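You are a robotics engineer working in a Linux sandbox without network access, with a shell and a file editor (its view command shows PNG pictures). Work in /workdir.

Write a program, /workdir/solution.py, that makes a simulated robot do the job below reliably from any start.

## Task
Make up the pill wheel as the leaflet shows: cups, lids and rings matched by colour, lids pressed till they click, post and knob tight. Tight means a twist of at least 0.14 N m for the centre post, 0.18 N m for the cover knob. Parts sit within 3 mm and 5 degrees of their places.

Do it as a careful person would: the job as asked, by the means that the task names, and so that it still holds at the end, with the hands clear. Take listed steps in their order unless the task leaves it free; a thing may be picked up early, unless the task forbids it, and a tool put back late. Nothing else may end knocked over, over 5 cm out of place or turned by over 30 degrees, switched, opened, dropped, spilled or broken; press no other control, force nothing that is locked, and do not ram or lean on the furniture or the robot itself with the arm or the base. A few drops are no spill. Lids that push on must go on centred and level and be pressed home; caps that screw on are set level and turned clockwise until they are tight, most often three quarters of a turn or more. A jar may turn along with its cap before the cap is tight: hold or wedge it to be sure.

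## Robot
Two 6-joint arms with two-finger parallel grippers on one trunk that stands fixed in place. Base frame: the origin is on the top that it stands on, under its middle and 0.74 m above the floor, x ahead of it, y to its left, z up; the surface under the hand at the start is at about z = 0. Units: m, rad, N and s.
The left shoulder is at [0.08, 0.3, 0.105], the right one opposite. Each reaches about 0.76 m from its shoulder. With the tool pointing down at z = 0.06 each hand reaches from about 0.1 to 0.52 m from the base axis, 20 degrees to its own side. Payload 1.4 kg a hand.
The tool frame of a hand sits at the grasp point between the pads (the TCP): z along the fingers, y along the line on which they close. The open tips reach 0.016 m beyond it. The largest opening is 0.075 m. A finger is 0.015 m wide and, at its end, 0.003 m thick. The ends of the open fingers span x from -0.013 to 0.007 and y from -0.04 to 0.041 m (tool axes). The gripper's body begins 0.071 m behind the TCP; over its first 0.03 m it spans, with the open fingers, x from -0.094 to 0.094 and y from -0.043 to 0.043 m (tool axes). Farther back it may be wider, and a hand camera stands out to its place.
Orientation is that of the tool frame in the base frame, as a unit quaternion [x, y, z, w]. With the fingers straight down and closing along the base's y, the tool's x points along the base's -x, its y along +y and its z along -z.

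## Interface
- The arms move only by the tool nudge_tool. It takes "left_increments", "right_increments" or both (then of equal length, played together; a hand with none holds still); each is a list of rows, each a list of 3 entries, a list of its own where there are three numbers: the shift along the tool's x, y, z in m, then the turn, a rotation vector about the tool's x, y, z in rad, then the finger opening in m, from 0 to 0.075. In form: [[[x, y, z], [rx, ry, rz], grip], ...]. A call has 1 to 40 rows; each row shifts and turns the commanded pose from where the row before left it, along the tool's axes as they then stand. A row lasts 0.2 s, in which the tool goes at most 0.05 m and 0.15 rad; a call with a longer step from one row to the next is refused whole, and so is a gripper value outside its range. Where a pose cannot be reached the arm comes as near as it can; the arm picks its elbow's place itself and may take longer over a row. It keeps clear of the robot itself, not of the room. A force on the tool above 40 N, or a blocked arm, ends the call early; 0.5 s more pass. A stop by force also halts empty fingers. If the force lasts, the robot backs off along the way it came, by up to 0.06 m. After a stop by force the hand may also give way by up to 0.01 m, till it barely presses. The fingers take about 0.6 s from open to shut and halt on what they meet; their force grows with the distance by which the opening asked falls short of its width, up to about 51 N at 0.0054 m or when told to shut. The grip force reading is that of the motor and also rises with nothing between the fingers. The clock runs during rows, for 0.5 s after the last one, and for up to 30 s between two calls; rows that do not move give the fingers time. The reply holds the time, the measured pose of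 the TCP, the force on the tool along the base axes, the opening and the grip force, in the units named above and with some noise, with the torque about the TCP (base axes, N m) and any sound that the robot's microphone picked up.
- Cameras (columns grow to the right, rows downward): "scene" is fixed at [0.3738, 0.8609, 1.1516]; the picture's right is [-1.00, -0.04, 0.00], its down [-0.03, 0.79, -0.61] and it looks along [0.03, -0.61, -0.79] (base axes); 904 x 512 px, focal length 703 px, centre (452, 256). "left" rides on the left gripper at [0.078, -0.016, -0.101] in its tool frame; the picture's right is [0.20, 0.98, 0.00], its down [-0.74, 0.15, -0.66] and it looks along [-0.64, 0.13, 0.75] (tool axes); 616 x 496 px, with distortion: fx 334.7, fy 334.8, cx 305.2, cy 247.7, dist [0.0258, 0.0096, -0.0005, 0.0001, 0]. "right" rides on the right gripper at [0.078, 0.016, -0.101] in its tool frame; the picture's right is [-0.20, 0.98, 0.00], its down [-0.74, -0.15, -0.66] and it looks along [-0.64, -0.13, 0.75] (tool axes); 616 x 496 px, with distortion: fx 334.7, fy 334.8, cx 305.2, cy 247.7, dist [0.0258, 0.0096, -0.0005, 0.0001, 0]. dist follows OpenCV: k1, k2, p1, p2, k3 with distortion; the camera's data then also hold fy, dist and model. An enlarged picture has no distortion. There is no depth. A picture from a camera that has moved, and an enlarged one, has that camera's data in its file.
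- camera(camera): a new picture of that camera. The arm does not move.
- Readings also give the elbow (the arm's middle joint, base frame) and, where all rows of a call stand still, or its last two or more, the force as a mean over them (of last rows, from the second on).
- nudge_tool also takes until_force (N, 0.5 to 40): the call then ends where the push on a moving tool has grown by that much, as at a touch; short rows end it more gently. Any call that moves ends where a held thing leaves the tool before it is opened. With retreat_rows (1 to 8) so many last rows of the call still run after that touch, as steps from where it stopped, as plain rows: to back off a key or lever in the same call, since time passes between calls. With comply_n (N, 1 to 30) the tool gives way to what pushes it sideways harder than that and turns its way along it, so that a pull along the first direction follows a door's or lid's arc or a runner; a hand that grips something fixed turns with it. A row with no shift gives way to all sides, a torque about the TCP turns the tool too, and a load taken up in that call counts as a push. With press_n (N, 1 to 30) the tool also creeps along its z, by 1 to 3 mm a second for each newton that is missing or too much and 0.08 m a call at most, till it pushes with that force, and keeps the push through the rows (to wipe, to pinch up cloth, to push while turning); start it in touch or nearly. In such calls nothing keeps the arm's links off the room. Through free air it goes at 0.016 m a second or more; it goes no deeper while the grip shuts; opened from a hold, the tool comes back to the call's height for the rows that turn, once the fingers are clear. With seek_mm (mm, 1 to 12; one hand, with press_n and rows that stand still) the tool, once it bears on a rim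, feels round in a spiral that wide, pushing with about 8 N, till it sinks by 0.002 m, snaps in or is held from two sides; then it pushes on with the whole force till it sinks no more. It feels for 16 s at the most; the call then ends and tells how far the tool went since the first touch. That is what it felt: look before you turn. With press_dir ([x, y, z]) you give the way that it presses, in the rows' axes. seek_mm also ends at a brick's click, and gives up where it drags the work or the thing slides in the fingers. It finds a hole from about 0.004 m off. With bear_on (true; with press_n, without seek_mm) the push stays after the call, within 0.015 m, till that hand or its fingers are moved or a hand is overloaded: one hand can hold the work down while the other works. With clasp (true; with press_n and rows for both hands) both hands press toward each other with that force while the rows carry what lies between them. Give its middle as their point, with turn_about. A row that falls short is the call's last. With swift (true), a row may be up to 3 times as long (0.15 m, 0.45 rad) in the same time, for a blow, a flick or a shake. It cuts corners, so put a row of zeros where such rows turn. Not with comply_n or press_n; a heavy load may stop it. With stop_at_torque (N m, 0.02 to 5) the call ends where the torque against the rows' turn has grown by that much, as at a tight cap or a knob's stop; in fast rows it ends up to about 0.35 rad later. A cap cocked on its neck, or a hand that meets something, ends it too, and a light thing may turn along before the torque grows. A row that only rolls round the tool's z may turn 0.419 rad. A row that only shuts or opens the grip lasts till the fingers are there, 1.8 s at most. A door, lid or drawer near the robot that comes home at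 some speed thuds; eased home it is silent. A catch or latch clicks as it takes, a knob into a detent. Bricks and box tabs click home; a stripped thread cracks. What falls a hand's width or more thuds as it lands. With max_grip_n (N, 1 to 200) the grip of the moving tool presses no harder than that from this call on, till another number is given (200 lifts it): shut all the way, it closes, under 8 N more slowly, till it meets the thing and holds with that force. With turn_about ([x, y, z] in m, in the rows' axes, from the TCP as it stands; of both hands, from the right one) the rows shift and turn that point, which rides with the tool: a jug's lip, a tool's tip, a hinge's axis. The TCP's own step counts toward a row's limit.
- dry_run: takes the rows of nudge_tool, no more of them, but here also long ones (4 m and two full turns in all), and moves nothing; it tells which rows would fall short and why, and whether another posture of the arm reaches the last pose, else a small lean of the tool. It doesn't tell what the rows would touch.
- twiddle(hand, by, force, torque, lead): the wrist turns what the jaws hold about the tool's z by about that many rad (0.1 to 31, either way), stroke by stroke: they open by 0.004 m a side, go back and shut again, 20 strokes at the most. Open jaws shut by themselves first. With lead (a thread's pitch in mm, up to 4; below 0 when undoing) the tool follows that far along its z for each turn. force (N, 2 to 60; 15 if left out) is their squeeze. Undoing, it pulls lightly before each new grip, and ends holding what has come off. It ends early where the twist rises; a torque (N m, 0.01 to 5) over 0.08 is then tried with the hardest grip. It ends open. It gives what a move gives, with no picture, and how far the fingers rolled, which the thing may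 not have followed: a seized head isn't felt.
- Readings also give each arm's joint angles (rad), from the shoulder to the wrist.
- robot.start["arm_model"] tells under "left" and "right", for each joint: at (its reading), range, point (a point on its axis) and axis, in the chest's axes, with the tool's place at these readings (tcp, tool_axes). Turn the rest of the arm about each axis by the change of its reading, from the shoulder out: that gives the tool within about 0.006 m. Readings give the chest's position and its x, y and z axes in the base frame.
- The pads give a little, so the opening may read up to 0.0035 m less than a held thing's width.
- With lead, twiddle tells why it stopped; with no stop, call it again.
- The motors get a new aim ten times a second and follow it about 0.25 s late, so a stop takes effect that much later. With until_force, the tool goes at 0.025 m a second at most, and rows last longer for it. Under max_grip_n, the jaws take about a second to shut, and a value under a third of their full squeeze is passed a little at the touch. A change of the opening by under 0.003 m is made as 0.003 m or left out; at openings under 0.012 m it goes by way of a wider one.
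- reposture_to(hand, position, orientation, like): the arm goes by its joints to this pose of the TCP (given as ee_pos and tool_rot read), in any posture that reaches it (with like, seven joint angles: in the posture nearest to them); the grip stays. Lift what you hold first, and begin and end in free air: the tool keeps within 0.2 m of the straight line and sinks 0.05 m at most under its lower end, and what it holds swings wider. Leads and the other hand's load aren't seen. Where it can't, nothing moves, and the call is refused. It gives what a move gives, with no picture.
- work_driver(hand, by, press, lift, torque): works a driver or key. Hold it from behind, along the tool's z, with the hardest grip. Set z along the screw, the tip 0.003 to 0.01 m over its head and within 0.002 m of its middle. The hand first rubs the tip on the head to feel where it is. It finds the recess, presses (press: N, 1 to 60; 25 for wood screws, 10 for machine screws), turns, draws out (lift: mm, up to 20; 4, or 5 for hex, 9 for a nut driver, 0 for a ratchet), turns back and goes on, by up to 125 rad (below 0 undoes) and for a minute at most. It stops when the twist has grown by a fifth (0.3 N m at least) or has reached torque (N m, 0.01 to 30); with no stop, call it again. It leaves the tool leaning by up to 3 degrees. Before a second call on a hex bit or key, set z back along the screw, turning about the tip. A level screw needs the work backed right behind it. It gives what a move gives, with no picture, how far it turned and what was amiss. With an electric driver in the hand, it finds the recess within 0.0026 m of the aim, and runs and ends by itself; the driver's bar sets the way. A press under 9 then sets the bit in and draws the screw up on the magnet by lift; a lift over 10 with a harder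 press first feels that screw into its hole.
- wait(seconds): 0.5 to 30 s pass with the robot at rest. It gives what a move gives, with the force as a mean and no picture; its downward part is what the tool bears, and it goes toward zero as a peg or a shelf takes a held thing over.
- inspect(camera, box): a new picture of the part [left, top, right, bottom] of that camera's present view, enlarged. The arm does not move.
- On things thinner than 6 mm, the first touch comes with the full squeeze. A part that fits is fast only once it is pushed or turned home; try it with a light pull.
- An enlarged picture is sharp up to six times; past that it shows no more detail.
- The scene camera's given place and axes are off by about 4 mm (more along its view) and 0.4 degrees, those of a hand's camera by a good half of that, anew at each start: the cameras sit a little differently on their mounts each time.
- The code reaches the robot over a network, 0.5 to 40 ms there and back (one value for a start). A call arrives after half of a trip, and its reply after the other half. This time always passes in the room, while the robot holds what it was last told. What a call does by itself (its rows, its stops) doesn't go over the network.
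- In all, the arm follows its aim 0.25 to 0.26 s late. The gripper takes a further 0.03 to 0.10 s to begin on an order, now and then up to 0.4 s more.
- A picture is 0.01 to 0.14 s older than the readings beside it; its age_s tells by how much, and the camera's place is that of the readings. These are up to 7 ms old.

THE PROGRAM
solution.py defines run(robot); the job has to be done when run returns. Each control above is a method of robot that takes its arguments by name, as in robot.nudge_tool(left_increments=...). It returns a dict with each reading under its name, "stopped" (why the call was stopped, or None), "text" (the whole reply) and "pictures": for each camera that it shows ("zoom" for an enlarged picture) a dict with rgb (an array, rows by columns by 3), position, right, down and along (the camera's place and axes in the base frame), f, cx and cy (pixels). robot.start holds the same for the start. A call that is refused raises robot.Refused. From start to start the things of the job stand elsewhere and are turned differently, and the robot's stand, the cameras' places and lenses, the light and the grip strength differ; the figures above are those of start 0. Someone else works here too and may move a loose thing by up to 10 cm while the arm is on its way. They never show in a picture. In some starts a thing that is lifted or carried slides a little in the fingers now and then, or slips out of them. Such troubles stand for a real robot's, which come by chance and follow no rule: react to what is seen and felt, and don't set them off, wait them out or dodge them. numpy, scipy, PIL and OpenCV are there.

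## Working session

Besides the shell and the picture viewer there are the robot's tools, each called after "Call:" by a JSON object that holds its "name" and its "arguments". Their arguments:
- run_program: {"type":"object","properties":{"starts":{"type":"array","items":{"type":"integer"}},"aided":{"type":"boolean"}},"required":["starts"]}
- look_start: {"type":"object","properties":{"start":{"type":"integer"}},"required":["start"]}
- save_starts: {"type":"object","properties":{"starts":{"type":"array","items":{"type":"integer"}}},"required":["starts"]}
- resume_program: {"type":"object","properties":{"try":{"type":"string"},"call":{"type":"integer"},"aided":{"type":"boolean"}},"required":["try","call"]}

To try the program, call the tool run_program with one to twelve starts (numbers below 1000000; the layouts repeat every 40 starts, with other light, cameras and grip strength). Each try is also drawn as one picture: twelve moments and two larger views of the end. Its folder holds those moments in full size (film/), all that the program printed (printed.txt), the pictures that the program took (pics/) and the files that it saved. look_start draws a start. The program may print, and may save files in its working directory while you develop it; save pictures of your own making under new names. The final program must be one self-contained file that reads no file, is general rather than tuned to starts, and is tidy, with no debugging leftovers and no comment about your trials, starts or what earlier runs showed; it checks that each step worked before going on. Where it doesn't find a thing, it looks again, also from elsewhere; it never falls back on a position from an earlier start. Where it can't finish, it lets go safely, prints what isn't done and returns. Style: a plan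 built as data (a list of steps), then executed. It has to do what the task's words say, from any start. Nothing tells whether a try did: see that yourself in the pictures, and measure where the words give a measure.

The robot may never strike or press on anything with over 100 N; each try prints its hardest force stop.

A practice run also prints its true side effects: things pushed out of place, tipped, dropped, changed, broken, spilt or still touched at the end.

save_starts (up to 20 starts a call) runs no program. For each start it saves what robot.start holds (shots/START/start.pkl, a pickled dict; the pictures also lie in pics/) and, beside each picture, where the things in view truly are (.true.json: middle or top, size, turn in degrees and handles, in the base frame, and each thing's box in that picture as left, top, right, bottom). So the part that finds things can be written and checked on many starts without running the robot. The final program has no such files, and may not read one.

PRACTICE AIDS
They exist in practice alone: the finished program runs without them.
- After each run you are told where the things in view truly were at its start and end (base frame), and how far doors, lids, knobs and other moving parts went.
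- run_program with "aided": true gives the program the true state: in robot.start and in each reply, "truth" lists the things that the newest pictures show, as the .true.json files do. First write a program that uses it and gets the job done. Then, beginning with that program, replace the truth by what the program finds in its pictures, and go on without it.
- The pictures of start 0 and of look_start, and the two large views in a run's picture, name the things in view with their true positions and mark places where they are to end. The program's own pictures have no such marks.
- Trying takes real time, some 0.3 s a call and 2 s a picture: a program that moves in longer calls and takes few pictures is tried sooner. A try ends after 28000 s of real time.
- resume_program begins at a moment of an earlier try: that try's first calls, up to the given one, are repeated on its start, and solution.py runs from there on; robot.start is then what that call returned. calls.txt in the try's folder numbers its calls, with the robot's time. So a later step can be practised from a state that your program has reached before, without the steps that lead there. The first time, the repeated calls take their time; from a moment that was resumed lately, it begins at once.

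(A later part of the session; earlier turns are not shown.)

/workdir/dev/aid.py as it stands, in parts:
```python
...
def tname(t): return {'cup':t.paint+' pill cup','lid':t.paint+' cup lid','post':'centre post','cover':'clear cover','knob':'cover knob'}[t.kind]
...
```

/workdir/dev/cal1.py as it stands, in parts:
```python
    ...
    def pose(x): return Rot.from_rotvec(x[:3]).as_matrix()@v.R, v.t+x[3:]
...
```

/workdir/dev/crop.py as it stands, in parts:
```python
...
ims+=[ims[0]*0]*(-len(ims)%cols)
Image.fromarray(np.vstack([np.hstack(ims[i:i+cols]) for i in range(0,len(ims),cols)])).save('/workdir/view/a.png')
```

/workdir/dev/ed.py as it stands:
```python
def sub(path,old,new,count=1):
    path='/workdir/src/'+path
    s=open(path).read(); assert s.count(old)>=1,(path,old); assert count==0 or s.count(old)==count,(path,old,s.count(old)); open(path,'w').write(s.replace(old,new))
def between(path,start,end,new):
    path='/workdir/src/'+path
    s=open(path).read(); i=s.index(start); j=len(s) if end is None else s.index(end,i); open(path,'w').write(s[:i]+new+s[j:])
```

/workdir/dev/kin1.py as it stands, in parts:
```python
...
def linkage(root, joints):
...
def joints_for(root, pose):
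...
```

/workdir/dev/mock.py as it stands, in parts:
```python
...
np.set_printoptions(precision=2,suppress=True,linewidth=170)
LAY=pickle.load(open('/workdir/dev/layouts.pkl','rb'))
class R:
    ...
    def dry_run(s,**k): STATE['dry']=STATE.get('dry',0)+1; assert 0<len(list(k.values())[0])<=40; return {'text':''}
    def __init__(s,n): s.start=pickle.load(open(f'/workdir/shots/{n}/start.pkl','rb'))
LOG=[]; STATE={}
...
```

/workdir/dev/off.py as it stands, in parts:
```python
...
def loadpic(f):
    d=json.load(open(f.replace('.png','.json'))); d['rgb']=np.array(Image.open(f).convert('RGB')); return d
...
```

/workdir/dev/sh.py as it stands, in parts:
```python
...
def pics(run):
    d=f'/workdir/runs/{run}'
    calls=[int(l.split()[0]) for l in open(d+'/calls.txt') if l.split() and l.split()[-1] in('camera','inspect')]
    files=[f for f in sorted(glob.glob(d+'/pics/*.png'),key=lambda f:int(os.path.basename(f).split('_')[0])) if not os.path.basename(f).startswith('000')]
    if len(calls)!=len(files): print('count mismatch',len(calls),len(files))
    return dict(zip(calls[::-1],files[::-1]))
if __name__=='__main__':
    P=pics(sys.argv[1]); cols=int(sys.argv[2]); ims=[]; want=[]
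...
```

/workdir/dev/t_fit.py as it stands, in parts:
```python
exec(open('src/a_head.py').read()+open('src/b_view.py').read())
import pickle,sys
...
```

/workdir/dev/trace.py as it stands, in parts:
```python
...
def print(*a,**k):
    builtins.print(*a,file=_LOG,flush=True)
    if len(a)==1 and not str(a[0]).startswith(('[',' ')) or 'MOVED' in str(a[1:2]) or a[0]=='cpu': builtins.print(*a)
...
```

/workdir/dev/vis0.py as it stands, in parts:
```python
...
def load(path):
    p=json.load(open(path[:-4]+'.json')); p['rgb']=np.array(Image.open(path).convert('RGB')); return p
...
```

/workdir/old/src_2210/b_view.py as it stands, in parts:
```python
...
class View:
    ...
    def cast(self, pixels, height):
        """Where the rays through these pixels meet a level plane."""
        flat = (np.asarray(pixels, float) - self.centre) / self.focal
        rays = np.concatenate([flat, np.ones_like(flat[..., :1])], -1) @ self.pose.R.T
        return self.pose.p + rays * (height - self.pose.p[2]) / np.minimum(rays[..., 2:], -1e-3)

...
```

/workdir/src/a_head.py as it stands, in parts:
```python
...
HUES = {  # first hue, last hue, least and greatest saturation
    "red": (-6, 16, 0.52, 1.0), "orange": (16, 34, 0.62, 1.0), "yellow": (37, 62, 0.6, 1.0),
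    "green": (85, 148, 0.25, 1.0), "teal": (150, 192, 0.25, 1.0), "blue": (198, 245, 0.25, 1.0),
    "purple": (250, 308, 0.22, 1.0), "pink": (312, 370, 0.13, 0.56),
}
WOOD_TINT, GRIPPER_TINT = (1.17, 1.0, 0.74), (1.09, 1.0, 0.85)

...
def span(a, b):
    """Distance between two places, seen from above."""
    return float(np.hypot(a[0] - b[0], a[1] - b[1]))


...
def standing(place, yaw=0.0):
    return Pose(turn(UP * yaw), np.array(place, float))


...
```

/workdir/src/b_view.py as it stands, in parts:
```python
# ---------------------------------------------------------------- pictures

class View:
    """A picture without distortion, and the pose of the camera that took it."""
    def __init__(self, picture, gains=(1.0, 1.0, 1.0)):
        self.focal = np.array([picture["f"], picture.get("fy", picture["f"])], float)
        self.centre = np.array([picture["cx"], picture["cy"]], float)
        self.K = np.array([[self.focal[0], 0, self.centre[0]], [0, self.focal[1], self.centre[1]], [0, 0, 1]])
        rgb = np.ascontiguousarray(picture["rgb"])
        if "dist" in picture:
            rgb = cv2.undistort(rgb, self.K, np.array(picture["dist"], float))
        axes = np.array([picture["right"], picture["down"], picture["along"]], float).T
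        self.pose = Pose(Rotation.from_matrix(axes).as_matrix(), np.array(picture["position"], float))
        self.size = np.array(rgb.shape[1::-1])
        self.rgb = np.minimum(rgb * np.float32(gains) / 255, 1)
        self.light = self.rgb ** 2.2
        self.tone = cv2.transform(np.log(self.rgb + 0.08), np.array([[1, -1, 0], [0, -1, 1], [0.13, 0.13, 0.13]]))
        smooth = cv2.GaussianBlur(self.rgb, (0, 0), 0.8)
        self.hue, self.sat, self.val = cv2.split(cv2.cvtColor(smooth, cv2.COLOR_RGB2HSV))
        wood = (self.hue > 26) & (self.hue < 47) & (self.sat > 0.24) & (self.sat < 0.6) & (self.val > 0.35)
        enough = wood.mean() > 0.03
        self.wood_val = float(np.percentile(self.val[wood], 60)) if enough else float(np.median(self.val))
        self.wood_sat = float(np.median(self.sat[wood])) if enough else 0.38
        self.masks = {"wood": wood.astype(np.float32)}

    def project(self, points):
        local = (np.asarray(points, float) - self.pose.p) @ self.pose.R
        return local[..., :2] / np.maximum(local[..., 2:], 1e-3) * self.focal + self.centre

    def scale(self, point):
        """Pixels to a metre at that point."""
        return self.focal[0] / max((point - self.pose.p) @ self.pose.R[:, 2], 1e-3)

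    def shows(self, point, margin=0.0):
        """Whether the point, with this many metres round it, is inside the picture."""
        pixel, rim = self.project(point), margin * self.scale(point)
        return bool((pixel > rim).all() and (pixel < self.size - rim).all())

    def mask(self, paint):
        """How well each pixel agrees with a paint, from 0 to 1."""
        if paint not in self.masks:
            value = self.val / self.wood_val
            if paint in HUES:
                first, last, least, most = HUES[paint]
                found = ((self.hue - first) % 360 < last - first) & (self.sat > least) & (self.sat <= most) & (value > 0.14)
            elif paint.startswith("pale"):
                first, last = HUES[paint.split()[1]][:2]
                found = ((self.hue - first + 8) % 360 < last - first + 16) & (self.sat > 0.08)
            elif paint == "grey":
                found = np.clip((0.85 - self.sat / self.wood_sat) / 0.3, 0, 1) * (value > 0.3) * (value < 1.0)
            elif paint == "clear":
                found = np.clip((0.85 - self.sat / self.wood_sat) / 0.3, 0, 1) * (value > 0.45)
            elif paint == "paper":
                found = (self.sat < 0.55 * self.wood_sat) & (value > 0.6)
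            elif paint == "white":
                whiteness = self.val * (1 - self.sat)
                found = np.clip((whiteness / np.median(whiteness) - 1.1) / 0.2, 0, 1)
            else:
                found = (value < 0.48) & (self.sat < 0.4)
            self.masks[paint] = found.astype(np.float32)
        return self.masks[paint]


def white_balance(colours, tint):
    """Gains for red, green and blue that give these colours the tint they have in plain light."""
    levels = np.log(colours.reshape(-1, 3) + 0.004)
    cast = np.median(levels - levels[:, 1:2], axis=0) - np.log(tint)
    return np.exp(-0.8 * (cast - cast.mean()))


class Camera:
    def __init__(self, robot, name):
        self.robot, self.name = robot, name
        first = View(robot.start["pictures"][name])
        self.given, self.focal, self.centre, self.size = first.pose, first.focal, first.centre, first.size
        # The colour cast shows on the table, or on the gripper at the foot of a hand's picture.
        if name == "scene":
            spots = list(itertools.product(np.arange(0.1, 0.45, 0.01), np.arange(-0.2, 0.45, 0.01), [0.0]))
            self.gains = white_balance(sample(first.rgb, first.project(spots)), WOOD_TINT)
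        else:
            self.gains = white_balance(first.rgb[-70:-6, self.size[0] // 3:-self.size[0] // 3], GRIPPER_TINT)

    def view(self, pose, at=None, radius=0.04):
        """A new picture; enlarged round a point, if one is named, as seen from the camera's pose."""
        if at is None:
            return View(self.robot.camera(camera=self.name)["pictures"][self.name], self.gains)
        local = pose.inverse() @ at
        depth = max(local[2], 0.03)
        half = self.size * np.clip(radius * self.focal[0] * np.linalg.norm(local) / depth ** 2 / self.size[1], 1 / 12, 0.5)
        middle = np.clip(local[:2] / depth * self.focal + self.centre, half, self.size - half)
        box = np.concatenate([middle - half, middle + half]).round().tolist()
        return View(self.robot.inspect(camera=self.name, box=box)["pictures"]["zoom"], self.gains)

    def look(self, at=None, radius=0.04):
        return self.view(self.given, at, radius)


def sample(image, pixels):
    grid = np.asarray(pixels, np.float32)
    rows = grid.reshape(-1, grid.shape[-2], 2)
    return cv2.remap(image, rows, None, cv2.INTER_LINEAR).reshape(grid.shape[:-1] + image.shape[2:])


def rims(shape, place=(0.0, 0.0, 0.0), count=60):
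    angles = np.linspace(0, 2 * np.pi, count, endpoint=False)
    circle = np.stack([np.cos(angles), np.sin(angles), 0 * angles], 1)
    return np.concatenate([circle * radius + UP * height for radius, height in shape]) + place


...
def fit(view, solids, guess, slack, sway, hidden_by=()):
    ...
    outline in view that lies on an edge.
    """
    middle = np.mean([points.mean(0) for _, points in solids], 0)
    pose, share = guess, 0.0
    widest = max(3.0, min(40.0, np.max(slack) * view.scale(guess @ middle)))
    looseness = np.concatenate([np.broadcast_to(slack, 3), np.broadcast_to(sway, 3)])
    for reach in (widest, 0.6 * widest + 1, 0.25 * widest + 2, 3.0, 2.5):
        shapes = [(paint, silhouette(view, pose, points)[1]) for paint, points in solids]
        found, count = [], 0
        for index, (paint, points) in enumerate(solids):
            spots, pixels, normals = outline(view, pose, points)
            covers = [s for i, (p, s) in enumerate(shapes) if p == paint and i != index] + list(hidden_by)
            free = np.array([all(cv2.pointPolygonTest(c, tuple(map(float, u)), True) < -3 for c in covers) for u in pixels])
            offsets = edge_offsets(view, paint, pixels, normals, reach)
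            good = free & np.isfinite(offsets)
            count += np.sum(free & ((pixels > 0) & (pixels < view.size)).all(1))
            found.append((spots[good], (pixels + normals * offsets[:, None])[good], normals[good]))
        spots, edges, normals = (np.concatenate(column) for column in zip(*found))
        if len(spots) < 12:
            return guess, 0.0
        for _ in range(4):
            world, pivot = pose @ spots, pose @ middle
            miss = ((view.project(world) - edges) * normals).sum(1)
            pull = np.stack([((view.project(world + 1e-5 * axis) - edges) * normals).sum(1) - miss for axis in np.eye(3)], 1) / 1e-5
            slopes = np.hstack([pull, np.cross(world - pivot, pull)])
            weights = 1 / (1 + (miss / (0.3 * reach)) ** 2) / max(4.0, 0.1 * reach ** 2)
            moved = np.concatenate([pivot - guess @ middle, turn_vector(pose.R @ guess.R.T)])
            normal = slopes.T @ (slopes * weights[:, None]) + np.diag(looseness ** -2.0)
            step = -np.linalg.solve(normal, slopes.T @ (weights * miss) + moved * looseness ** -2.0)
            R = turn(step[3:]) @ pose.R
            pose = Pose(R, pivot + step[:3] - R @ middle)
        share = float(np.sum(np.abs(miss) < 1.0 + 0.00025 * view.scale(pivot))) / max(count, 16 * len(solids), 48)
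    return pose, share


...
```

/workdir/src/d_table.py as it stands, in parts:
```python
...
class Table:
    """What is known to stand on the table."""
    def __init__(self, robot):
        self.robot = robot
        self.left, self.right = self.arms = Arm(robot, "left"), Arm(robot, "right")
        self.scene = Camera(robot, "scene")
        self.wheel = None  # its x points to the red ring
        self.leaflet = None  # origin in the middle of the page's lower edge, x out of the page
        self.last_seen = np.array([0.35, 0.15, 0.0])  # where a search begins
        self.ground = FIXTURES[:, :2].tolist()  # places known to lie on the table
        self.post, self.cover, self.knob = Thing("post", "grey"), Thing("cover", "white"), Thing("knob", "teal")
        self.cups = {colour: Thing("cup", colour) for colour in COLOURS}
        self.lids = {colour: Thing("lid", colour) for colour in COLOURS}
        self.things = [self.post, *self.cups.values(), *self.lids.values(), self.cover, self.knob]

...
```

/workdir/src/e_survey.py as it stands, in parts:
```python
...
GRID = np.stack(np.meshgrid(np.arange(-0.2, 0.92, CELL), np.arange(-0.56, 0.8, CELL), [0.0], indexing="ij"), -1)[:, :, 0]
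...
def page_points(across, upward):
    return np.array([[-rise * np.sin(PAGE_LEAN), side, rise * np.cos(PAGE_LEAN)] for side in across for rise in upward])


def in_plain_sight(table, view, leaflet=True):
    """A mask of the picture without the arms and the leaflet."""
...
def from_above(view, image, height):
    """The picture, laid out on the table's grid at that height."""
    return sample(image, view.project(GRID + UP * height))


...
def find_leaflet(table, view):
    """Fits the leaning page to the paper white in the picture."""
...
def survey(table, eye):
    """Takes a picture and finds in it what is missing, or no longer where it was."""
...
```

```bash
cd /workdir && python - <<'E'
import sys; sys.path.insert(0,'dev')
from ed import *
sub('a_head.py','''WOOD_TINT,''','''HUES_IN_SHEEN = {"red": (4, 14, 0.36, 1.0), "orange": (17, 29.5, 0.48, 1.0), "yellow": (43, 66, 0.42, 1.0)}
WOOD_TINT,''')
sub('a_head.py','(312, 370, 0.13, 0.56)','(312, 367, 0.13, 0.56)')
sub('a_head.py','"blue": (198, 245, 0.25, 1.0)','"blue": (198, 245, 0.22, 1.0)')
sub('b_view.py','''                first, last, least, most = HUES[paint]
                found = ((self.hue - first) % 360 < last - first) & (self.sat > least) & (self.sat <= most) & (value > 0.14)
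            elif paint.startswith("pale"):
                first, last = HUES[paint.split()[1]][:2]
                found = ((self.hue - first + 8) % 360 < last - first + 16) & (self.sat > 0.08)
''','''                found = self.coloured(*HUES[paint]) & (value > 0.14)
                if paint in HUES_IN_SHEEN:
                    found |= self.coloured(*HUES_IN_SHEEN[paint]) & (value > 0.95)
            elif paint.startswith("pale"):
                first, last = HUES[paint.split()[1]][:2]
                found = self.coloured(first - 8, last + 8, 0.08, 1.0)
''')
sub('b_view.py','''    def mask(self, paint):''','''    def coloured(self, first, last, least, most):
        return ((self.hue - first) % 360 < last - first) & (self.sat > least) & (self.sat <= most)

    def mask(self, paint):''')
sub('b_view.py','''(self.hue > 26) & (self.hue < 47) & (self.sat > 0.24) & (self.sat < 0.6) & (self.val > 0.35)''','''self.coloured(26, 47, 0.24, 0.6) & (self.val > 0.35)''')
E
grep -n 'masks\["wood\|mask("wood' src/*.py; OMP_NUM_THREADS=1 python /tmp/t.py 2>&1 | cut -c1-200 | grep "lid\|knob" | head -60; ls dev
```

```text
blue lid 110 hue [215. 216. 219. 222. 223.] sat [0.28 0.35 0.53 0.66 0.7 ] mask [0.62 0.72 0.75 0.83]
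green lid 127 hue [102. 107. 120. 126. 133.] sat [0.31 0.35 0.47 0.54 0.56] mask [0.77 0.81 0.84 0.87]
orange lid 121 hue [22. 22. 27. 29. 30.] sat [0.55 0.58 0.78 0.86 0.88] mask [0.87 0.94 0.98 1.  ]
pink lid 119 hue [336. 342. 346. 359. 362.] sat [0.19 0.22 0.35 0.4  0.45] mask [0.69 0.85 0.91 1.  ]
purple lid 104 hue [272. 274. 278. 293. 301.] sat [0.26 0.29 0.45 0.53 0.54] mask [0.5  0.66 0.71 0.83]
red lid 109 hue [ 4.  5.  7.  9. 11.] sat [0.43 0.53 0.71 0.76 0.79] mask [0.7  0.8  0.84 0.88]
teal knob 19 hue [157. 159. 165. 170. 171.] sat [0.36 0.39 0.53 0.59 0.59] mask [0.59 0.61 0.68 0.9 ]
yellow lid 103 hue [44. 46. 48. 54. 58.] sat [0.47 0.56 0.74 0.82 0.83] mask [0.87 0.96 0.99 1.  ]
(27, 'scene', 'teal knob') [162.97   0.36   0.5    0.59]
(1004, 'scene', 'purple lid') [297.18   0.3    0.56   0.5 ]
(1053, 'scene', 'purple lid') [297.08   0.29   0.64   0.56]
aid.py
an1.py
body.py
body2.py
body3.py
build.sh
cal1.py
cal2.py
cal3.py
cal3_16_left.pkl
cal3_16_right.pkl
cal3_28_left.pkl
cal3_28_right.pkl
cal3_5_left.pkl
cal3_5_right.pkl
cal3_62_left.pkl
cal3_62_right.pkl
cal_16.pkl
cal_45.pkl
cal_5.pkl
col.py
crop.py
e1.py
e10.py
e11.py
e12.py
e13.py
e14.py
e15.py
e2.py
e3.py
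e4.py
e5.py
e6.py
e7.py
e8.py
e9.py
ed.py
explib.py
geo1.py
hand1.py
hand2.py
kin0.py
kin1.py
lay.py
layouts.pkl
leaflets.pkl
m1.py
m2.py
m3.py
m4.py
m5.py
mklay.py
mock.py
ms.py
off.py
probe.py
prof.pkl
prof.py
prof2.py
prof3.py
prof4.py
res.sh
sh.py
sv1.py
sv2.py
t1.py
t_fit.py
tips.py
tips2.py
trace.py
v1.py
vis0.py
```

```bash
cd /workdir && python - <<'E'
import sys; sys.path.insert(0,'dev')
from ed import *
sub('b_view.py','''self.masks = {"wood": wood.astype(np.float32)}''','''self.masks = {}''')
sub('b_view.py','''        found, count = [], 0
''','''        found, in_picture, in_all = [], 0, 0
''')
sub('b_view.py','''            count += np.sum(free & ((pixels > 0) & (pixels < view.size)).all(1))
''','''            in_picture += np.sum(free & ((pixels > 0) & (pixels < view.size)).all(1))
            in_all += np.sum(free)
''')
sub('b_view.py','''        share = float(np.sum(np.abs(miss) < 1.0 + 0.00025 * view.scale(pivot))) / max(count, 16 * len(solids), 48)
''','''        share = np.sum(np.abs(miss) < 1.0 + 0.00025 * view.scale(pivot)) / max(in_picture, 0.75 * in_all / len(solids) ** 0.5)
''')
E
cat > dev/sv3.py <<'E'
exec(open('/workdir/dev/off.py').read())
from multiprocessing import Pool
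LAY=pickle.load(open('/workdir/dev/layouts.pkl','rb'))
class Rob:
    def __init__(s,n): s.start=pickle.load(open(f'/workdir/shots/{n}/start.pkl','rb')); s.n=0
    def camera(s,camera): return {'pictures':{camera:s.start['pictures'][camera]}}
    def inspect(s,camera,box):
        s.n+=1; p=dict(s.start['pictures'][camera]); l,t,r,b=map(int,box); H,W=p['rgb'].shape[:2]; k=min(3,W/(r-l))
        p['rgb']=cv2.resize(p['rgb'][t:b,l:r],None,fx=k,fy=k,interpolation=cv2.INTER_CUBIC); p['f']*=k; p['cx']=(p['cx']-l+0.5)*k-0.5; p['cy']=(p['cy']-t+0.5)*k-0.5
        return {'pictures':{'zoom':p}}
def one(n):
    r=Rob(n); table=Table(r); v=table.scene.look(); find_leaflet(table,v); survey(table,table.scene); L=LAY[n%40]
    T={t['name']:t for t in json.load(open(f'/workdir/shots/{n}/pics/000_scene.true.json'))['things']}; free=in_plain_sight(table,v)
    out=[]
    if table.leaflet is None: out.append('NO leaflet')
    elif span(table.leaflet.p,L['leaflet'][0])>0.03: out.append('leaflet off %.0f'%(1000*span(table.leaflet.p,L['leaflet'][0])))
    if table.wheel is None: out.append('NO wheel')
    for th in table.things:
        t=T.get(tname(th)); p=np.array(L[str(th)][0])
        if th.pose is None:
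            if t and 'box' in t and v.shows(p,0.02) and sample(free,v.project(p+rims(((0.02,0.01),)))).min()>0.5: out.append('no '+str(th))
        elif span(th.middle,t['centre'] if t else p)>0.025: out.append('WRONG %s %s'%(th,th.middle))
    return n,r.n,out
if __name__=='__main__':
    with Pool(2) as p:
        for n,k,out in p.imap(one,[int(a) for a in sys.argv[1:]] or list(range(40))+list(range(1000,1080))):
            if out or k>24: print(n,k,out,flush=True)
E
time OMP_NUM_THREADS=1 python dev/sv3.py
```

```text
0 21 ['NO wheel', 'no post', 'no yellow lid']
1 22 ['no red cup', 'no orange lid']
2 15 ['no purple cup', 'no pink cup']
3 18 ['no yellow cup']
4 18 ['WRONG post [ 0.47 -0.07  0.01]', 'no yellow cup', 'no purple lid']
5 14 ['no purple lid']
6 19 ['no post']
8 16 ['NO wheel']
9 18 ['WRONG post [0.48 0.19 0.01]']
11 20 ['no orange cup']
12 17 ['NO wheel']
13 16 ['WRONG post [0.42 0.06 0.01]', 'no purple cup']
15 14 ['WRONG post [ 0.38 -0.06  0.01]', 'no red cup']
16 19 ['WRONG post [0.44 0.15 0.01]', 'no cover']
17 19 ['WRONG post [0.44 0.06 0.01]', 'no orange cup']
18 22 ['no green lid']
19 18 ['NO wheel']
20 20 ['WRONG post [ 0.33 -0.08  0.01]', 'no blue cup', 'no red lid', 'WRONG blue lid [0.41 0.27 0.01]']
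24 24 ['WRONG yellow lid [0.9  0.79 0.01]']
25 17 ['WRONG post [ 0.37 -0.04  0.01]']
27 21 ['NO wheel']
31 18 ['WRONG post [0.56 0.05 0.01]']
32 26 ['no post', 'no yellow lid']
34 19 ['WRONG post [0.45 0.11 0.01]', 'no yellow cup', 'no cover']
36 18 ['WRONG post [0.36 0.02 0.01]']
37 18 ['no purple cup', 'WRONG green lid [0.67 0.48 0.01]']
39 18 ['no green cup']
1000 17 ['no pink cup']
1002 18 ['no green cup']
1003 20 ['no cover']
1004 27 ['no post', 'no green cup', 'no purple cup']
1006 19 ['no post']
1007 26 ['no yellow lid']
1008 18 ['NO wheel']
1009 18 ['WRONG post [0.5  0.18 0.01]']
1011 17 ['NO wheel', 'WRONG post [ 0.4  -0.13  0.01]', 'no yellow lid']
1012 17 ['NO wheel']
1013 18 ['WRONG post [0.41 0.06 0.01]']
1014 22 ['leaflet off 37', 'WRONG post [ 0.39 -0.1   0.01]', 'WRONG red cup [0.54 0.24 0.02]', 'WRONG yellow cup [0.53 0.36 0.01]', 'WRONG green cup [0.63 0.4  0.01]', 'WRONG purple cup [0.46 0.33 0.01]', 'no yellow lid', 'WRONG cover [0.72 0.18 0.05]', 'WRONG knob [ 0.31 -0.14  0.01]']
1015 22 ['WRONG post [ 0.39 -0.06  0.01]', 'no red lid', 'no yellow lid']
1016 18 ['WRONG post [0.44 0.15 0.01]']
1018 22 ['no cover']
1020 24 ['no yellow lid', 'no cover']
1021 18 ['no purple cup']
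1023 23 ['NO leaflet', 'no purple cup', 'no cover']
1024 18 ['no pink cup']
1025 19 ['WRONG post [ 0.37 -0.05  0.01]']
1026 31 ['NO leaflet', 'NO wheel', 'no post']
1028 21 ['NO wheel', 'no cover']
1030 26 []
1031 19 ['WRONG post [0.56 0.05 0.01]', 'no red lid']
1032 22 ['no post']
1034 15 ['WRONG post [0.44 0.1  0.01]', 'no red cup', 'WRONG red lid [0.46 0.31 0.01]', 'no cover']
1036 18 ['WRONG post [0.34 0.03 0.01]']
1037 17 ['no yellow cup']
1038 18 ['WRONG post [ 0.46 -0.04  0.01]']
1039 23 ['NO leaflet', 'no blue cup', 'no pink cup']
1042 22 ['WRONG post [ 0.38 -0.03  0.01]', 'no red cup', 'WRONG yellow cup [0.57 0.42 0.02]', 'WRONG purple cup [0.59 0.35 0.02]', 'WRONG pink cup [0.52 0.34 0.02]']
1044 20 ['no green cup', 'no pink cup', 'no purple lid']
1046 19 ['no orange cup']
1047 20 ['no post', 'WRONG green lid [0.64 0.37 0.01]', 'no purple lid', 'no cover']
1048 22 ['NO wheel', 'no pink lid']
1049 19 ['WRONG post [0.49 0.18 0.01]']
1050 21 ['no post']
1051 21 ['NO wheel', 'WRONG post [ 0.4  -0.13  0.01]', 'WRONG red cup [0.56 0.09 0.01]', 'WRONG yellow cup [0.67 0.33 0.01]', 'WRONG purple cup [0.63 0.22 0.01]', 'WRONG cover [0.76 0.07 0.05]']
1052 18 ['no orange cup']
1053 31 ['NO leaflet', 'no post', 'no yellow lid', 'no cover']
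1054 18 ['no yellow lid']
1055 19 ['WRONG post [ 0.38 -0.06  0.01]', 'no purple lid']
1056 26 ['NO leaflet', 'WRONG post [0.46 0.15 0.01]', 'no red cup']
1058 20 ['no cover']
1060 26 ['NO wheel', 'no blue cup', 'no blue lid']
1061 20 ['leaflet off 165', 'no green cup', 'no purple cup', 'no pink lid']
1066 16 ['WRONG post [0.5  0.06 0.01]']
1067 22 ['NO wheel']
1068 20 ['no cover']
1071 20 ['leaflet off 33', 'WRONG post [0.52 0.04 0.01]', 'WRONG red cup [0.57 0.19 0.01]', 'WRONG orange cup [0.32 0.3  0.01]', 'WRONG blue cup [0.44 0.32 0.02]', 'WRONG purple cup [0.54 0.24 0.01]', 'no pink cup', 'WRONG orange lid [ 0.25 -0.1   0.01]', 'WRONG yellow lid [0.23 0.19 0.01]', 'WRONG green lid [ 0.19 -0.17  0.01]', 'WRONG purple lid [0.19 0.08 0.01]', 'WRONG pink lid [ 0.34 -0.12  0.01]', 'WRONG cover [0.75 0.14 0.05]', 'WRONG knob [ 0.4  -0.09  0.01]']
1072 21 ['NO wheel']
1074 27 ['leaflet off 99', 'no post', 'WRONG red cup [0.45 0.33 0.01]', 'WRONG blue cup [0.28 0.34 0.01]', 'WRONG purple cup [0.27 0.4  0.01]', 'WRONG orange lid [ 0.34 -0.13  0.01]', 'WRONG blue lid [ 0.24 -0.15  0.01]', 'WRONG purple lid [ 0.13 -0.02  0.01]', 'WRONG pink lid [0.45 0.05 0.01]', 'WRONG cover [0.62 0.38 0.05]', 'WRONG knob [ 0.46 -0.01  0.01]']
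1076 20 ['WRONG post [0.35 0.02 0.01]']
1077 24 ['no orange lid']
1078 21 ['WRONG post [ 0.46 -0.05  0.01]', 'no cover']
real	2m57.111s
user	5m43.173s
sys	0m2.859s
```

```bash
cd /workdir && cat > /tmp/t2.py <<'E'
exec(open('/workdir/dev/sv3.py').read().split("if __name__")[0])
ims=[]
for n in map(int,sys.argv[1:]):
    r=Rob(n); table=Table(r); v=table.scene.look(); find_leaflet(table,v)
    im=(v.rgb*255).astype(np.uint8); m=np.dstack([v.mask('paper')*in_plain_sight(table,v,False)*255]*3).astype(np.uint8)
    if table.leaflet is not None: cv2.polylines(m,[cv2.convexHull(v.project(table.leaflet@page_points((-.21,.21),(0,.297))).astype(np.int32))],True,(255,0,0),2)
    cv2.putText(im,str(n),(8,28),0,0.9,(255,0,0),2); ims.append(cv2.resize(np.hstack([im,m]),None,fx=0.62,fy=0.62,interpolation=cv2.INTER_AREA))
    px=v.project(standing(*LAY[n%40]['leaflet'])@page_points(np.linspace(-.2,.2,20),np.linspace(0.01,.28,20)))
    print(n,'wood',v.wood_sat,v.wood_val,'page sat',np.percentile(sample(v.sat,px),[10,30,50]),'val',np.percentile(sample(v.val,px),[30,50,80]))
Image.fromarray(np.vstack(ims)).save('/workdir/view/a.png')
E
python /tmp/t2.py 1023 1026 1039 1053 1056 1061
```

```text
1023 wood 0.5029929280281067 0.6925947666168213 page sat [0.27 0.29 0.3 ] val [0.73 0.82 0.9 ]
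1026 wood 0.40968620777130127 0.7445568442344666 page sat [0.22 0.24 0.25] val [0.37 0.61 0.76]
1039 wood 0.43930143117904663 0.797210693359375 page sat [0.2  0.26 0.27] val [0.41 0.69 0.9 ]
1053 wood 0.47583824396133423 0.6231732368469238 page sat [0.23 0.28 0.29] val [0.55 0.68 0.77]
1056 wood 0.44559624791145325 0.7613977789878845 page sat [0.24 0.26 0.27] val [0.62 0.72 0.81]
1061 wood 0.41519802808761597 0.868922233581543 page sat [0.11 0.18 0.23] val [0.44 0.65 0.9 ]
```

View /workdir/view/a.png

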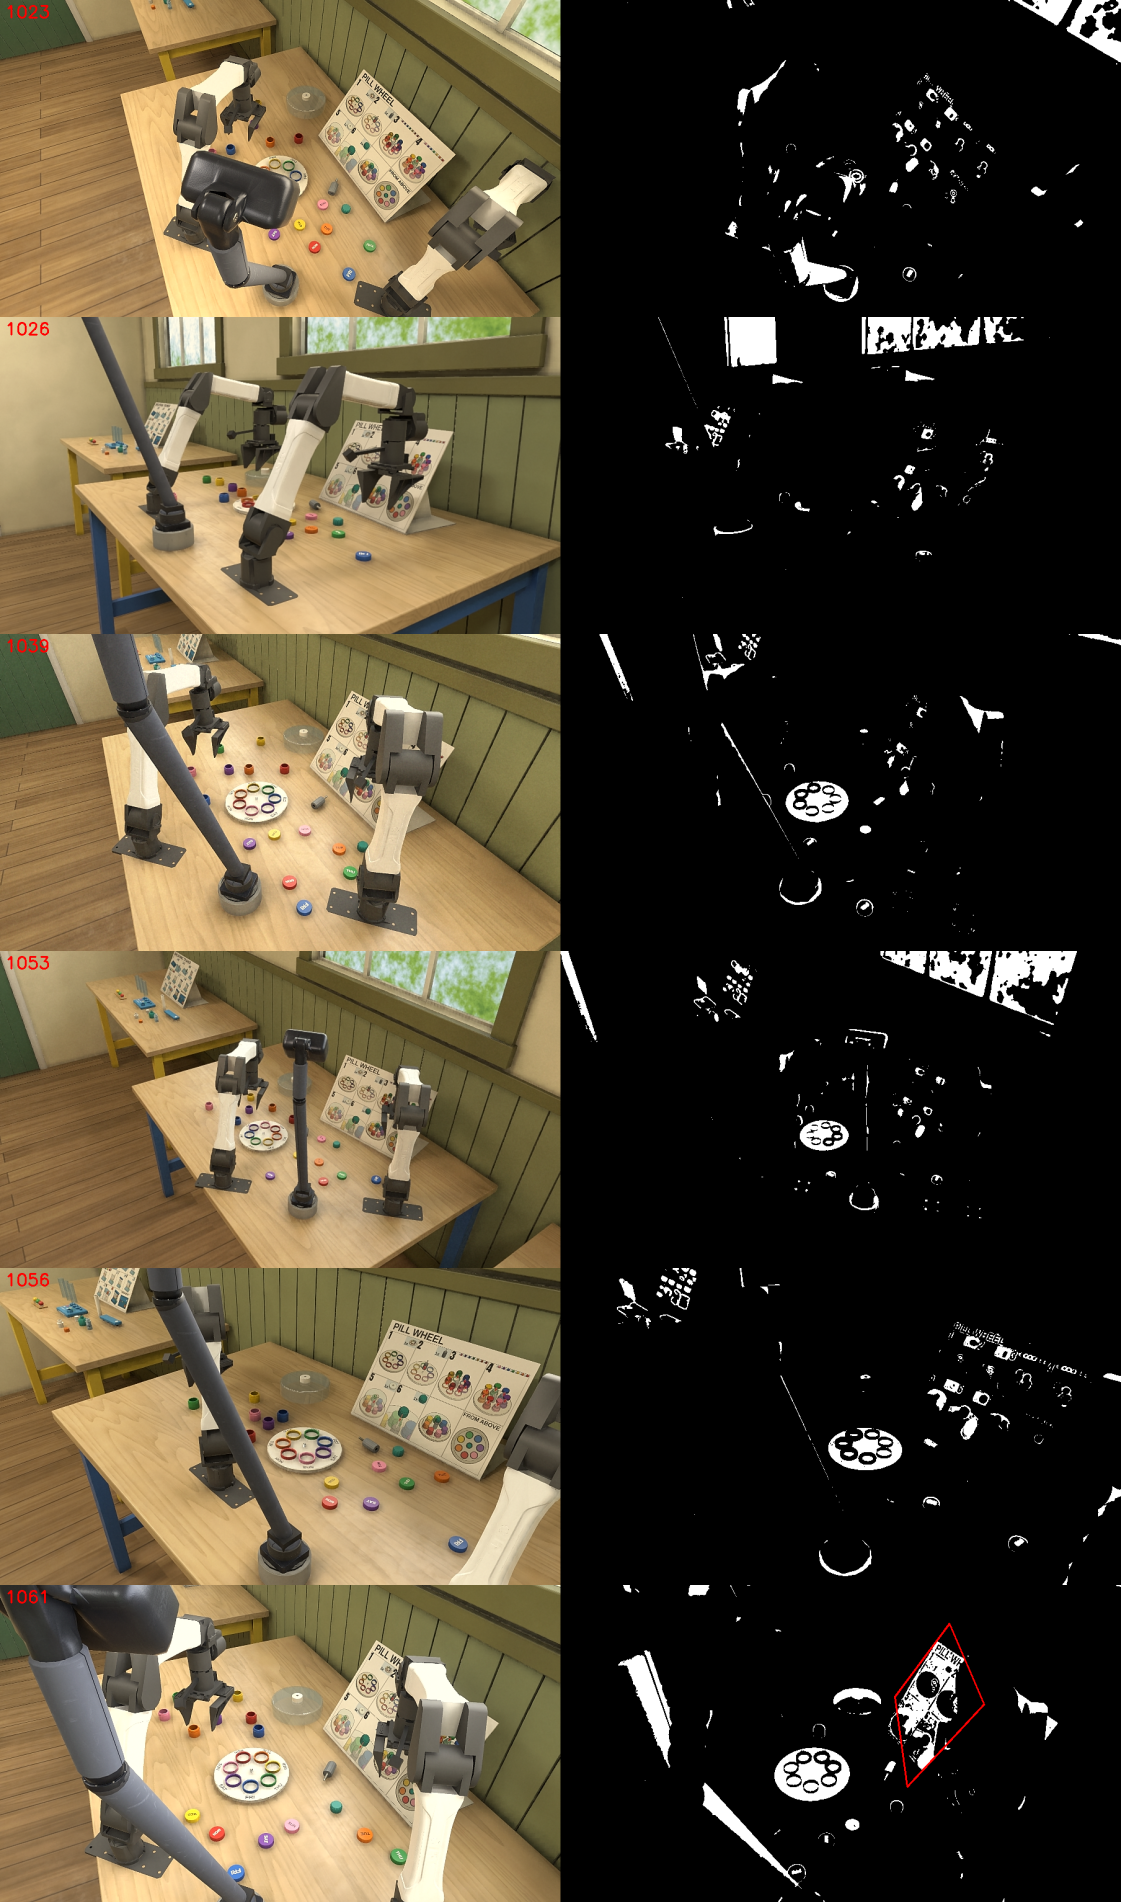

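```bash
cd /workdir && cat > /tmp/t3.py <<'E'
exec(open('/workdir/dev/sv3.py').read().split("if __name__")[0])
def tint(c):
    l=np.log(c.reshape(-1,3)+0.004); return np.median(l-l[:,1:2],0)[[0,2]]
def f(n):
    r=Rob(n); table=Table(r); v=View(r.start['pictures']['scene'])
    pts=[]
    for arm in table.arms:
        L=linkage(arm.root,joints_for(arm.root,arm.reading))[0]
        pts+=[np.linspace(a,b,60)[18:42] for a,b in zip(L[:2],L[1:3])]
    c=sample(v.rgb,v.project(np.vstack(pts))); ok=(c.max(1)>0.45)&(c.max(1)<0.98)
    px=v.project(standing(*LAY[n%40]['leaflet'])@page_points(np.linspace(-.2,.2,30),np.linspace(0.01,.28,30))); p=sample(v.rgb,px); p=p[(p.min(1)>np.percentile(p.min(1),70))]
    spots = list(itertools.product(np.arange(0.1, 0.45, 0.01), np.arange(-0.2, 0.45, 0.01), [0.0]))
    return [n,ok.sum(),*tint(c[ok]),*tint(p),*tint(sample(v.rgb,v.project(spots))),*tint(v.rgb[::4,::4]),v.wood_sat,np.median(1-p.min(1)/p.max(1))/v.wood_sat]
with Pool(2) as p: A=np.array(p.map(f,list(range(40))+list(range(1000,1080))))
np.set_printoptions(precision=3)
print(np.nanpercentile(A[:,1:],[0,2,10,50,90,98,100],axis=0))
for k,nm in((2,'arm'),(6,'wood'),(8,'all')): print(nm,np.nanstd(A[:,k:k+2],0),'vs paper',np.nanstd(A[:,k:k+2]-A[:,4:6],0),'vs wood',np.nanstd(A[:,k:k+2]-A[:,6:8],0))
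print('paper',A[:,4:6].std(0))
E
OMP_NUM_THREADS=1 python /tmp/t3.py 2>&1 | tail -14
```

```text
[[11.    -0.036 -0.169 -0.017 -0.179  0.082 -0.4    0.033 -0.419  0.317  0.007]
 [18.14  -0.02  -0.154 -0.003 -0.176  0.099 -0.387  0.04  -0.415  0.33   0.132]
 [29.9    0.005 -0.124  0.011 -0.15   0.119 -0.362  0.076 -0.389  0.353  0.242]
 [63.5    0.036 -0.073  0.045 -0.105  0.162 -0.306  0.133 -0.334  0.405  0.356]
 [93.1    0.085 -0.03   0.085 -0.069  0.208 -0.226  0.186 -0.281  0.453  0.467]
 [96.     0.107  0.003  0.106 -0.033  0.224 -0.187  0.215 -0.255  0.478  0.53 ]
 [96.     0.137  0.038  0.121 -0.001  0.234 -0.109  0.221 -0.237  0.487  0.561]]
arm [0.032 0.038] vs paper [0.02  0.027] vs wood [0.022 0.05 ]
wood [0.033 0.053] vs paper [0.024 0.045] vs wood [0. 0.]
all [0.043 0.04 ] vs paper [0.031 0.022] vs wood [0.031 0.034]
paper [0.029 0.034]
```

```bash
cd /workdir && python - <<'E'
import sys; sys.path.insert(0,'dev')
from ed import *
between('b_view.py','class Camera:','    def view(self, pose','''class Camera:
    """A camera, freed of its colour cast. That shows on the white points named, or else on the hand's own gripper."""

    def __init__(self, robot, name, whites=None):
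        self.robot, self.name = robot, name
        first = View(robot.start["pictures"][name])
        self.given, self.focal, self.centre, self.size = first.pose, first.focal, first.centre, first.size
        if whites is None:
            self.gains = white_balance(first.rgb[-70:-6, self.size[0] // 3:-self.size[0] // 3], GRIPPER_TINT)
        else:
            colours = [colour for colour in sample(first.rgb, first.project(whites)) if 0.45 < colour.max() < 0.98]
            self.gains = white_balance(np.array(colours + [WHITE_TINT] * 10), WHITE_TINT)

''')
sub('a_head.py','WOOD_TINT, GRIPPER_TINT = (1.17, 1.0, 0.74)','WHITE_TINT, GRIPPER_TINT = (1.04, 1.0, 0.93)')
sub('b_view.py','self.sat < 0.55 * self.wood_sat','self.sat < 0.62 * self.wood_sat')
sub('d_table.py','''        self.scene = Camera(robot, "scene")
''','''        links = [linkage(arm.root, joints_for(arm.root, arm.reading))[0] for arm in self.arms]
        self.scene = Camera(robot, "scene", np.vstack([np.linspace(*ends[k:k + 2], 60)[18:42] for ends in links for k in (0, 1)]))
''')
E
sed -i "s/span(th.middle,t\['centre'\] if t else p)>0.025/span(th.middle,t['centre'] if t else p)>0.06/" dev/sv3.py
sed -i "s/    return n,r.n,out/    e=[th.middle-T[tname(th)]['centre'] for th in table.things if th.pose is not None and tname(th) in T]\n    if e and np.linalg.norm(np.median(e,0))>0.018: out.append('camera %s'%(np.median(e,0)*1000).round())\n    if len(out)<2 and not any(o[:2] in('NO','WR','le','ca') for o in out): out=[]\n    return n,r.n,out/" dev/sv3.py
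time OMP_NUM_THREADS=1 python dev/sv3.py
```

```text
0 21 ['NO wheel', 'no post', 'no yellow lid']
1 22 ['no red cup', 'no orange lid']
2 16 ['no purple cup', 'no pink cup']
4 18 ['no yellow cup', 'no purple lid']
8 17 ['NO wheel']
9 18 ['WRONG post [0.48 0.19 0.01]']
12 19 ['NO wheel']
13 16 ['WRONG post [0.42 0.06 0.01]', 'no purple cup']
15 15 ['WRONG post [ 0.38 -0.06  0.01]', 'no red cup']
16 19 ['WRONG post [0.44 0.15 0.01]', 'no cover']
17 19 ['WRONG post [0.44 0.06 0.01]', 'no orange cup']
19 18 ['NO wheel']
20 21 ['no blue cup', 'no red lid']
25 15 ['WRONG post [ 0.37 -0.04  0.01]']
27 22 ['NO wheel']
29 21 ['WRONG post [0.47 0.11 0.01]']
31 18 ['WRONG post [0.56 0.05 0.01]']
32 25 ['no post', 'no yellow lid']
34 19 ['WRONG post [0.45 0.11 0.01]', 'no yellow cup', 'no cover']
36 18 ['WRONG post [0.36 0.02 0.01]']
37 18 ['no purple cup', 'WRONG green lid [0.67 0.48 0.01]']
1002 20 ['no yellow cup', 'no green cup']
1004 25 ['no post', 'no green cup']
1007 24 ['leaflet off 51', 'no yellow lid']
1008 18 ['NO wheel']
1009 18 ['WRONG post [0.5  0.18 0.01]']
1011 17 ['leaflet off 36', 'NO wheel', 'no yellow lid']
1012 20 ['NO wheel']
1014 23 ['leaflet off 33', 'no yellow lid', 'camera [17. 15.  2.]']
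1015 22 ['WRONG post [ 0.39 -0.06  0.01]', 'no red lid', 'no yellow lid']
1016 19 ['WRONG post [0.44 0.15 0.01]']
1020 24 ['no yellow lid', 'no cover']
1025 17 ['WRONG post [ 0.37 -0.05  0.01]']
1026 32 ['NO wheel', 'no post']
1028 20 ['NO wheel', 'no cover']
1030 26 []
1031 20 ['NO wheel', 'WRONG post [0.56 0.05 0.01]', 'no red lid']
1034 15 ['WRONG post [0.44 0.1  0.01]', 'no red cup', 'WRONG red lid [0.46 0.31 0.01]', 'no cover']
1036 18 ['WRONG post [0.34 0.03 0.01]']
1038 18 ['WRONG post [ 0.46 -0.04  0.01]']
1039 23 ['no blue cup', 'no pink cup']
1042 22 ['no red cup', 'camera [-21.   0.   2.]']
1044 20 ['no green cup', 'no pink cup', 'no purple lid']
1046 19 ['no orange cup', 'no knob']
1047 20 ['no post', 'WRONG green lid [0.64 0.37 0.01]', 'no purple lid', 'no cover']
1048 23 ['NO wheel', 'no pink lid']
1049 19 ['WRONG post [0.49 0.18 0.01]']
1051 21 ['NO wheel']
1053 30 ['no post', 'no yellow lid', 'no cover']
1055 19 ['WRONG post [ 0.38 -0.06  0.01]', 'no purple lid']
1056 20 ['WRONG post [0.46 0.15 0.01]', 'no red cup']
1060 29 ['NO wheel', 'no post', 'no blue cup', 'no blue lid']
1061 21 ['no green cup', 'no purple cup', 'no pink lid']
1066 16 ['camera [13. 13.  1.]']
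1067 21 ['NO wheel']
1071 20 ['leaflet off 31', 'no pink cup', 'camera [-30.  -1.   2.]']
1072 21 ['NO wheel']
1074 28 ['leaflet off 99', 'no post', 'camera [-19.  19.  -0.]']
1076 19 ['WRONG post [0.35 0.02 0.01]']
1078 22 ['WRONG post [ 0.46 -0.05  0.01]', 'no cover']
real	2m55.795s
user	5m42.022s
sys	0m2.888s
```

```bash
cd /workdir && python - <<'E'
import json
print([(t['name'],t['centre']) for t in json.load(open('/workdir/shots/16/pics/000_scene.true.json'))['things'] if 'cup' not in t['name']])
E
cat > /tmp/t4.py <<'E'
exec(open('/workdir/dev/off.py').read())
run='029_start16'; P=pics(run); cov=0; k=0
for n in sorted(P):
    if 112<n<336 and P[n].endswith(('left.png','right.png')):
        v=View(loadpic(P[n])); ok=cv2.erode(1-cv2.morphologyEx(v.mask('dark'),cv2.MORPH_OPEN,np.ones((9,9))),np.ones((31,31)),borderValue=0)
        d=np.linalg.norm(GRID-v.pose.p,axis=2); depth=(GRID-v.pose.p)@v.pose.R[:,2]
        cov=cov+from_above(v,ok,0.01)*(d<0.45)*(depth>0.05); k+=1; print(n,P[n][-9:],v.pose.p,v.pose.R[:,2])
for i in range(cov.shape[0]-1,30,-10): print('%5.2f'%GRID[i,0,0],''.join('%2s'%(int(c) or '.') for c in cov[i,::-8]))
E
python /tmp/t4.py
```

```text
[('pill wheel base', [0.302, 0.26, 0.013]), ('clear cover', [0.542, 0.507, 0.029])]
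122 _left.png [0.19 0.21 0.22] [ 0.84 -0.29 -0.46]
126 _left.png [0.19 0.13 0.23] [ 0.81  0.2  -0.56]
130 _left.png [0.16 0.18 0.22] [ 0.76 -0.46 -0.45]
134 _left.png [0.14 0.12 0.24] [ 0.83  0.02 -0.56]
139 _left.png [0.34 0.15 0.22] [ 0.86 -0.25 -0.45]
143 _left.png [0.35 0.08 0.23] [ 0.79  0.25 -0.57]
148 _left.png [0.17 0.3  0.22] [ 0.87  0.2  -0.46]
153 _left.png [0.17 0.24 0.23] [ 0.57  0.61 -0.56]
159 _left.png [0.33 0.3  0.22] [ 0.87  0.17 -0.46]
164 _left.png [0.37 0.23 0.23] [ 0.59  0.58 -0.56]
170 _left.png [-0.02  0.2   0.24] [ 0.67 -0.5  -0.55]
174 _left.png [0.12 0.2  0.23] [-0.23 -0.84 -0.5 ]
178 _left.png [0.19 0.   0.22] [ 0.54 -0.71 -0.45]
182 _left.png [ 0.16 -0.06  0.23] [ 0.78 -0.26 -0.57]
189 right.png [0.07 0.06 0.19] [ 0.25  0.93 -0.28]
197 right.png [0.14 0.07 0.18] [-0.26  0.9  -0.35]
206 _left.png [0.3  0.02 0.22] [ 0.72 -0.52 -0.46]
210 _left.png [ 0.29 -0.04  0.24] [ 0.82 -0.03 -0.57]
214 _left.png [0.39 0.17 0.18] [ 0.96 -0.17 -0.23]
218 _left.png [0.4 0.1 0.2] [ 0.87  0.29 -0.39]
222 _left.png [ 0.06 -0.01  0.22] [ 0.22 -0.87 -0.45]
226 _left.png [-0.02  0.09  0.28] [ 0.62 -0.69 -0.38]
230 _left.png [0.43 0.29 0.22] [ 0.88  0.15 -0.46]
235 _left.png [0.47 0.23 0.23] [ 0.58  0.58 -0.57]
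240 _left.png [0.19 0.43 0.22] [ 0.51  0.72 -0.46]
248 _left.png [0.25 0.41 0.26] [-0.09  0.71 -0.7 ]
253 _left.png [0.39 0.04 0.12] [ 0.9  -0.44  0.02]
257 _left.png [ 0.41 -0.05  0.2 ] [ 0.93  0.03 -0.38]
261 _left.png [0.36 0.46 0.22] [ 0.69  0.54 -0.48]
266 _left.png [0.42 0.42 0.23] [ 0.26  0.79 -0.55]
272 _left.png [0.08 0.44 0.22] [ 0.01  0.89 -0.46]
276 _left.png [0.15 0.49 0.26] [-0.49  0.52 -0.7 ]
280 right.png [ 0.21 -0.31  0.26] [ 0.58 -0.31 -0.75]
285 right.png [ 0.21 -0.38  0.26] [ 0.62  0.2  -0.76]
295 _left.png [0.45 0.45 0.18] [ 0.84  0.49 -0.22]
300 _left.png [0.53 0.41 0.2 ] [ 0.48  0.78 -0.39]
307 right.png [ 0.34 -0.31  0.22] [ 0.8  -0.28 -0.53]
313 right.png [ 0.34 -0.38  0.22] [ 0.79  0.24 -0.56]
320 _left.png [ 0.04 -0.07  0.18] [ 0.19 -0.96 -0.22]
324 _left.png [ 0.12 -0.08  0.18] [-0.32 -0.9  -0.28]
331 right.png [ 0.47 -0.31  0.18] [ 0.92 -0.26 -0.3 ]
335 right.png [ 0.44 -0.38  0.23] [ 0.8   0.26 -0.54]
 0.92  . . . . . . . . 1 1 . . . . . . . . . . . . . . . . . . . . . . . . . . . . . . . . .
 0.88  . . . . . . 1 1 1 1 . . . . . . . . . . . . . . . . . . . . . . . . . 1 1 . . . . . .
 0.84  . . . . 1 1 1 2 1 . . 1 . 1 . 1 1 1 1 1 . . . . . . . . . 1 1 1 1 . . 1 1 1 1 1 1 . .
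 0.80  . . . 1 2 2 2 2 2 1 . 1 1 2 1 2 2 3 2 2 3 3 3 2 2 2 2 2 2 2 2 1 2 2 1 2 1 1 2 2 1 1 .
 0.76  . . 1 2 2 2 3 3 3 2 2 2 3 2 2 2 4 4 4 4 3 3 4 3 3 3 3 3 2 2 4 3 3 2 2 2 2 1 2 2 2 2 2
 0.72  . 2 2 2 3 3 4 3 4 6 4 3 4 3 4 5 5 4 5 5 5 4 6 4 3 3 4 3 2 2 3 4 4 3 3 3 3 3 3 2 2 2 2
 0.68  . 2 2 2 3 4 4 4 5 6 4 5 6 3 3 6 6 6 8 8 6 6 8 6 5 7 6 4 4 4 3 5 6 5 4 4 4 3 3 3 3 2 3
 0.64  1 1 3 2 2 4 4 5 5 7 5 4 5 4 3 6 6 5 6 8 7 7 6 7 7 7 7 5 5 6 5 4 4 4 4 4 4 3 4 3 3 2 1
 0.60  1 2 3 3 3 4 4 5 7 7 4 4 6 5 5 5 7 7 6 6 6 6 6 7 6 7 6 5 5 6 5 4 6 5 3 4 4 4 4 3 2 2 .
 0.56  . 2 3 3 4 4 5 5 5 7 5 5 6 7 8 7 8 8 7 7 8 8 6 5 6 7 8 8 6 5 5 5 5 7 6 5 5 4 3 3 1 1 1
 0.52  2 3 2 3 4 4 4 6 5 5 4 4 5 6 7 8 9 9 71010 8 5 6 8 6 7 6 6 5 7 9 6 5 5 5 3 3 3 3 4 4 2
 0.48  3 3 3 3 5 3 4 4 6 5 3 4 5 5 6 7 6 7 9 8 9 7 7 9 8 5 6 6 7 6 7 6 6 6 4 4 4 3 3 4 3 2 1
 0.44  2 1 2 3 3 4 3 6 6 6 5 5 4 4 6 4 4 5 6 5 6 6 4 7 8 6 7 8 7 4 5 7 7 6 4 4 4 3 2 3 2 1 1
 0.40  1 1 2 2 4 4 6 5 6 6 4 5 3 5 5 6 5 4 5 5 6 5 6 6 6 7 6 6 6 5 4 4 6 5 4 5 4 2 3 2 2 . 1
 0.36  . 1 1 3 3 3 5 5 6 6 4 4 4 4 6 6 6 8 6 4 5 4 4 6 6 5 5 4 5 5 4 5 5 6 5 6 4 3 2 1 . 1 1
 0.32  . 2 2 3 3 3 2 2 3 3 2 2 2 3 5 5 5 5 5 5 4 4 4 4 6 5 4 7 7 4 5 6 5 5 6 4 4 3 2 2 2 2 2
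 0.28  . 3 3 4 4 3 3 2 2 2 2 2 4 4 3 4 4 4 4 3 4 2 2 5 6 7 6 4 5 6 5 4 4 6 5 4 4 5 4 3 1 1 1
 0.24  1 2 2 4 4 3 3 3 3 2 2 2 3 3 3 3 2 4 4 3 2 1 2 2 3 5 5 5 5 6 6 5 5 5 4 4 6 3 3 2 1 1 1
 0.20  2 3 3 3 4 4 4 4 2 2 3 4 3 3 3 3 2 3 2 2 1 1 1 1 3 4 4 4 4 3 4 4 4 3 3 4 4 3 3 3 2 1 .
 0.16  3 3 4 4 4 3 4 4 2 2 3 4 3 3 3 2 2 2 3 2 1 1 1 2 3 3 3 3 2 3 2 3 3 3 4 4 4 3 2 2 1 . .
 0.12  2 1 2 1 2 2 2 3 2 1 2 2 1 1 1 2 2 2 3 1 1 1 2 2 3 3 3 3 3 3 2 2 3 3 3 3 3 3 2 2 1 . .
 0.08  1 1 1 1 2 2 3 3 2 2 1 1 . . . . . . . 2 1 1 2 2 2 2 2 3 3 4 4 2 4 . . . . . . . . . .
 0.04  2 2 2 2 2 3 3 3 2 2 1 1 . . . . . . . 1 1 1 2 2 2 2 2 1 1 1 3 3 3 . . . . . . . . . .
-0.00  1 1 1 2 3 3 3 3 2 1 1 1 . 1 1 1 1 2 1 1 1 1 1 1 1 1 1 . . . 2 2 2 1 1 . . . . . . . .
-0.04  1 1 2 2 2 2 2 2 1 1 1 2 1 2 1 1 1 1 1 1 . 1 1 1 1 . . . . . . 2 2 2 3 2 2 2 1 1 . . .
```

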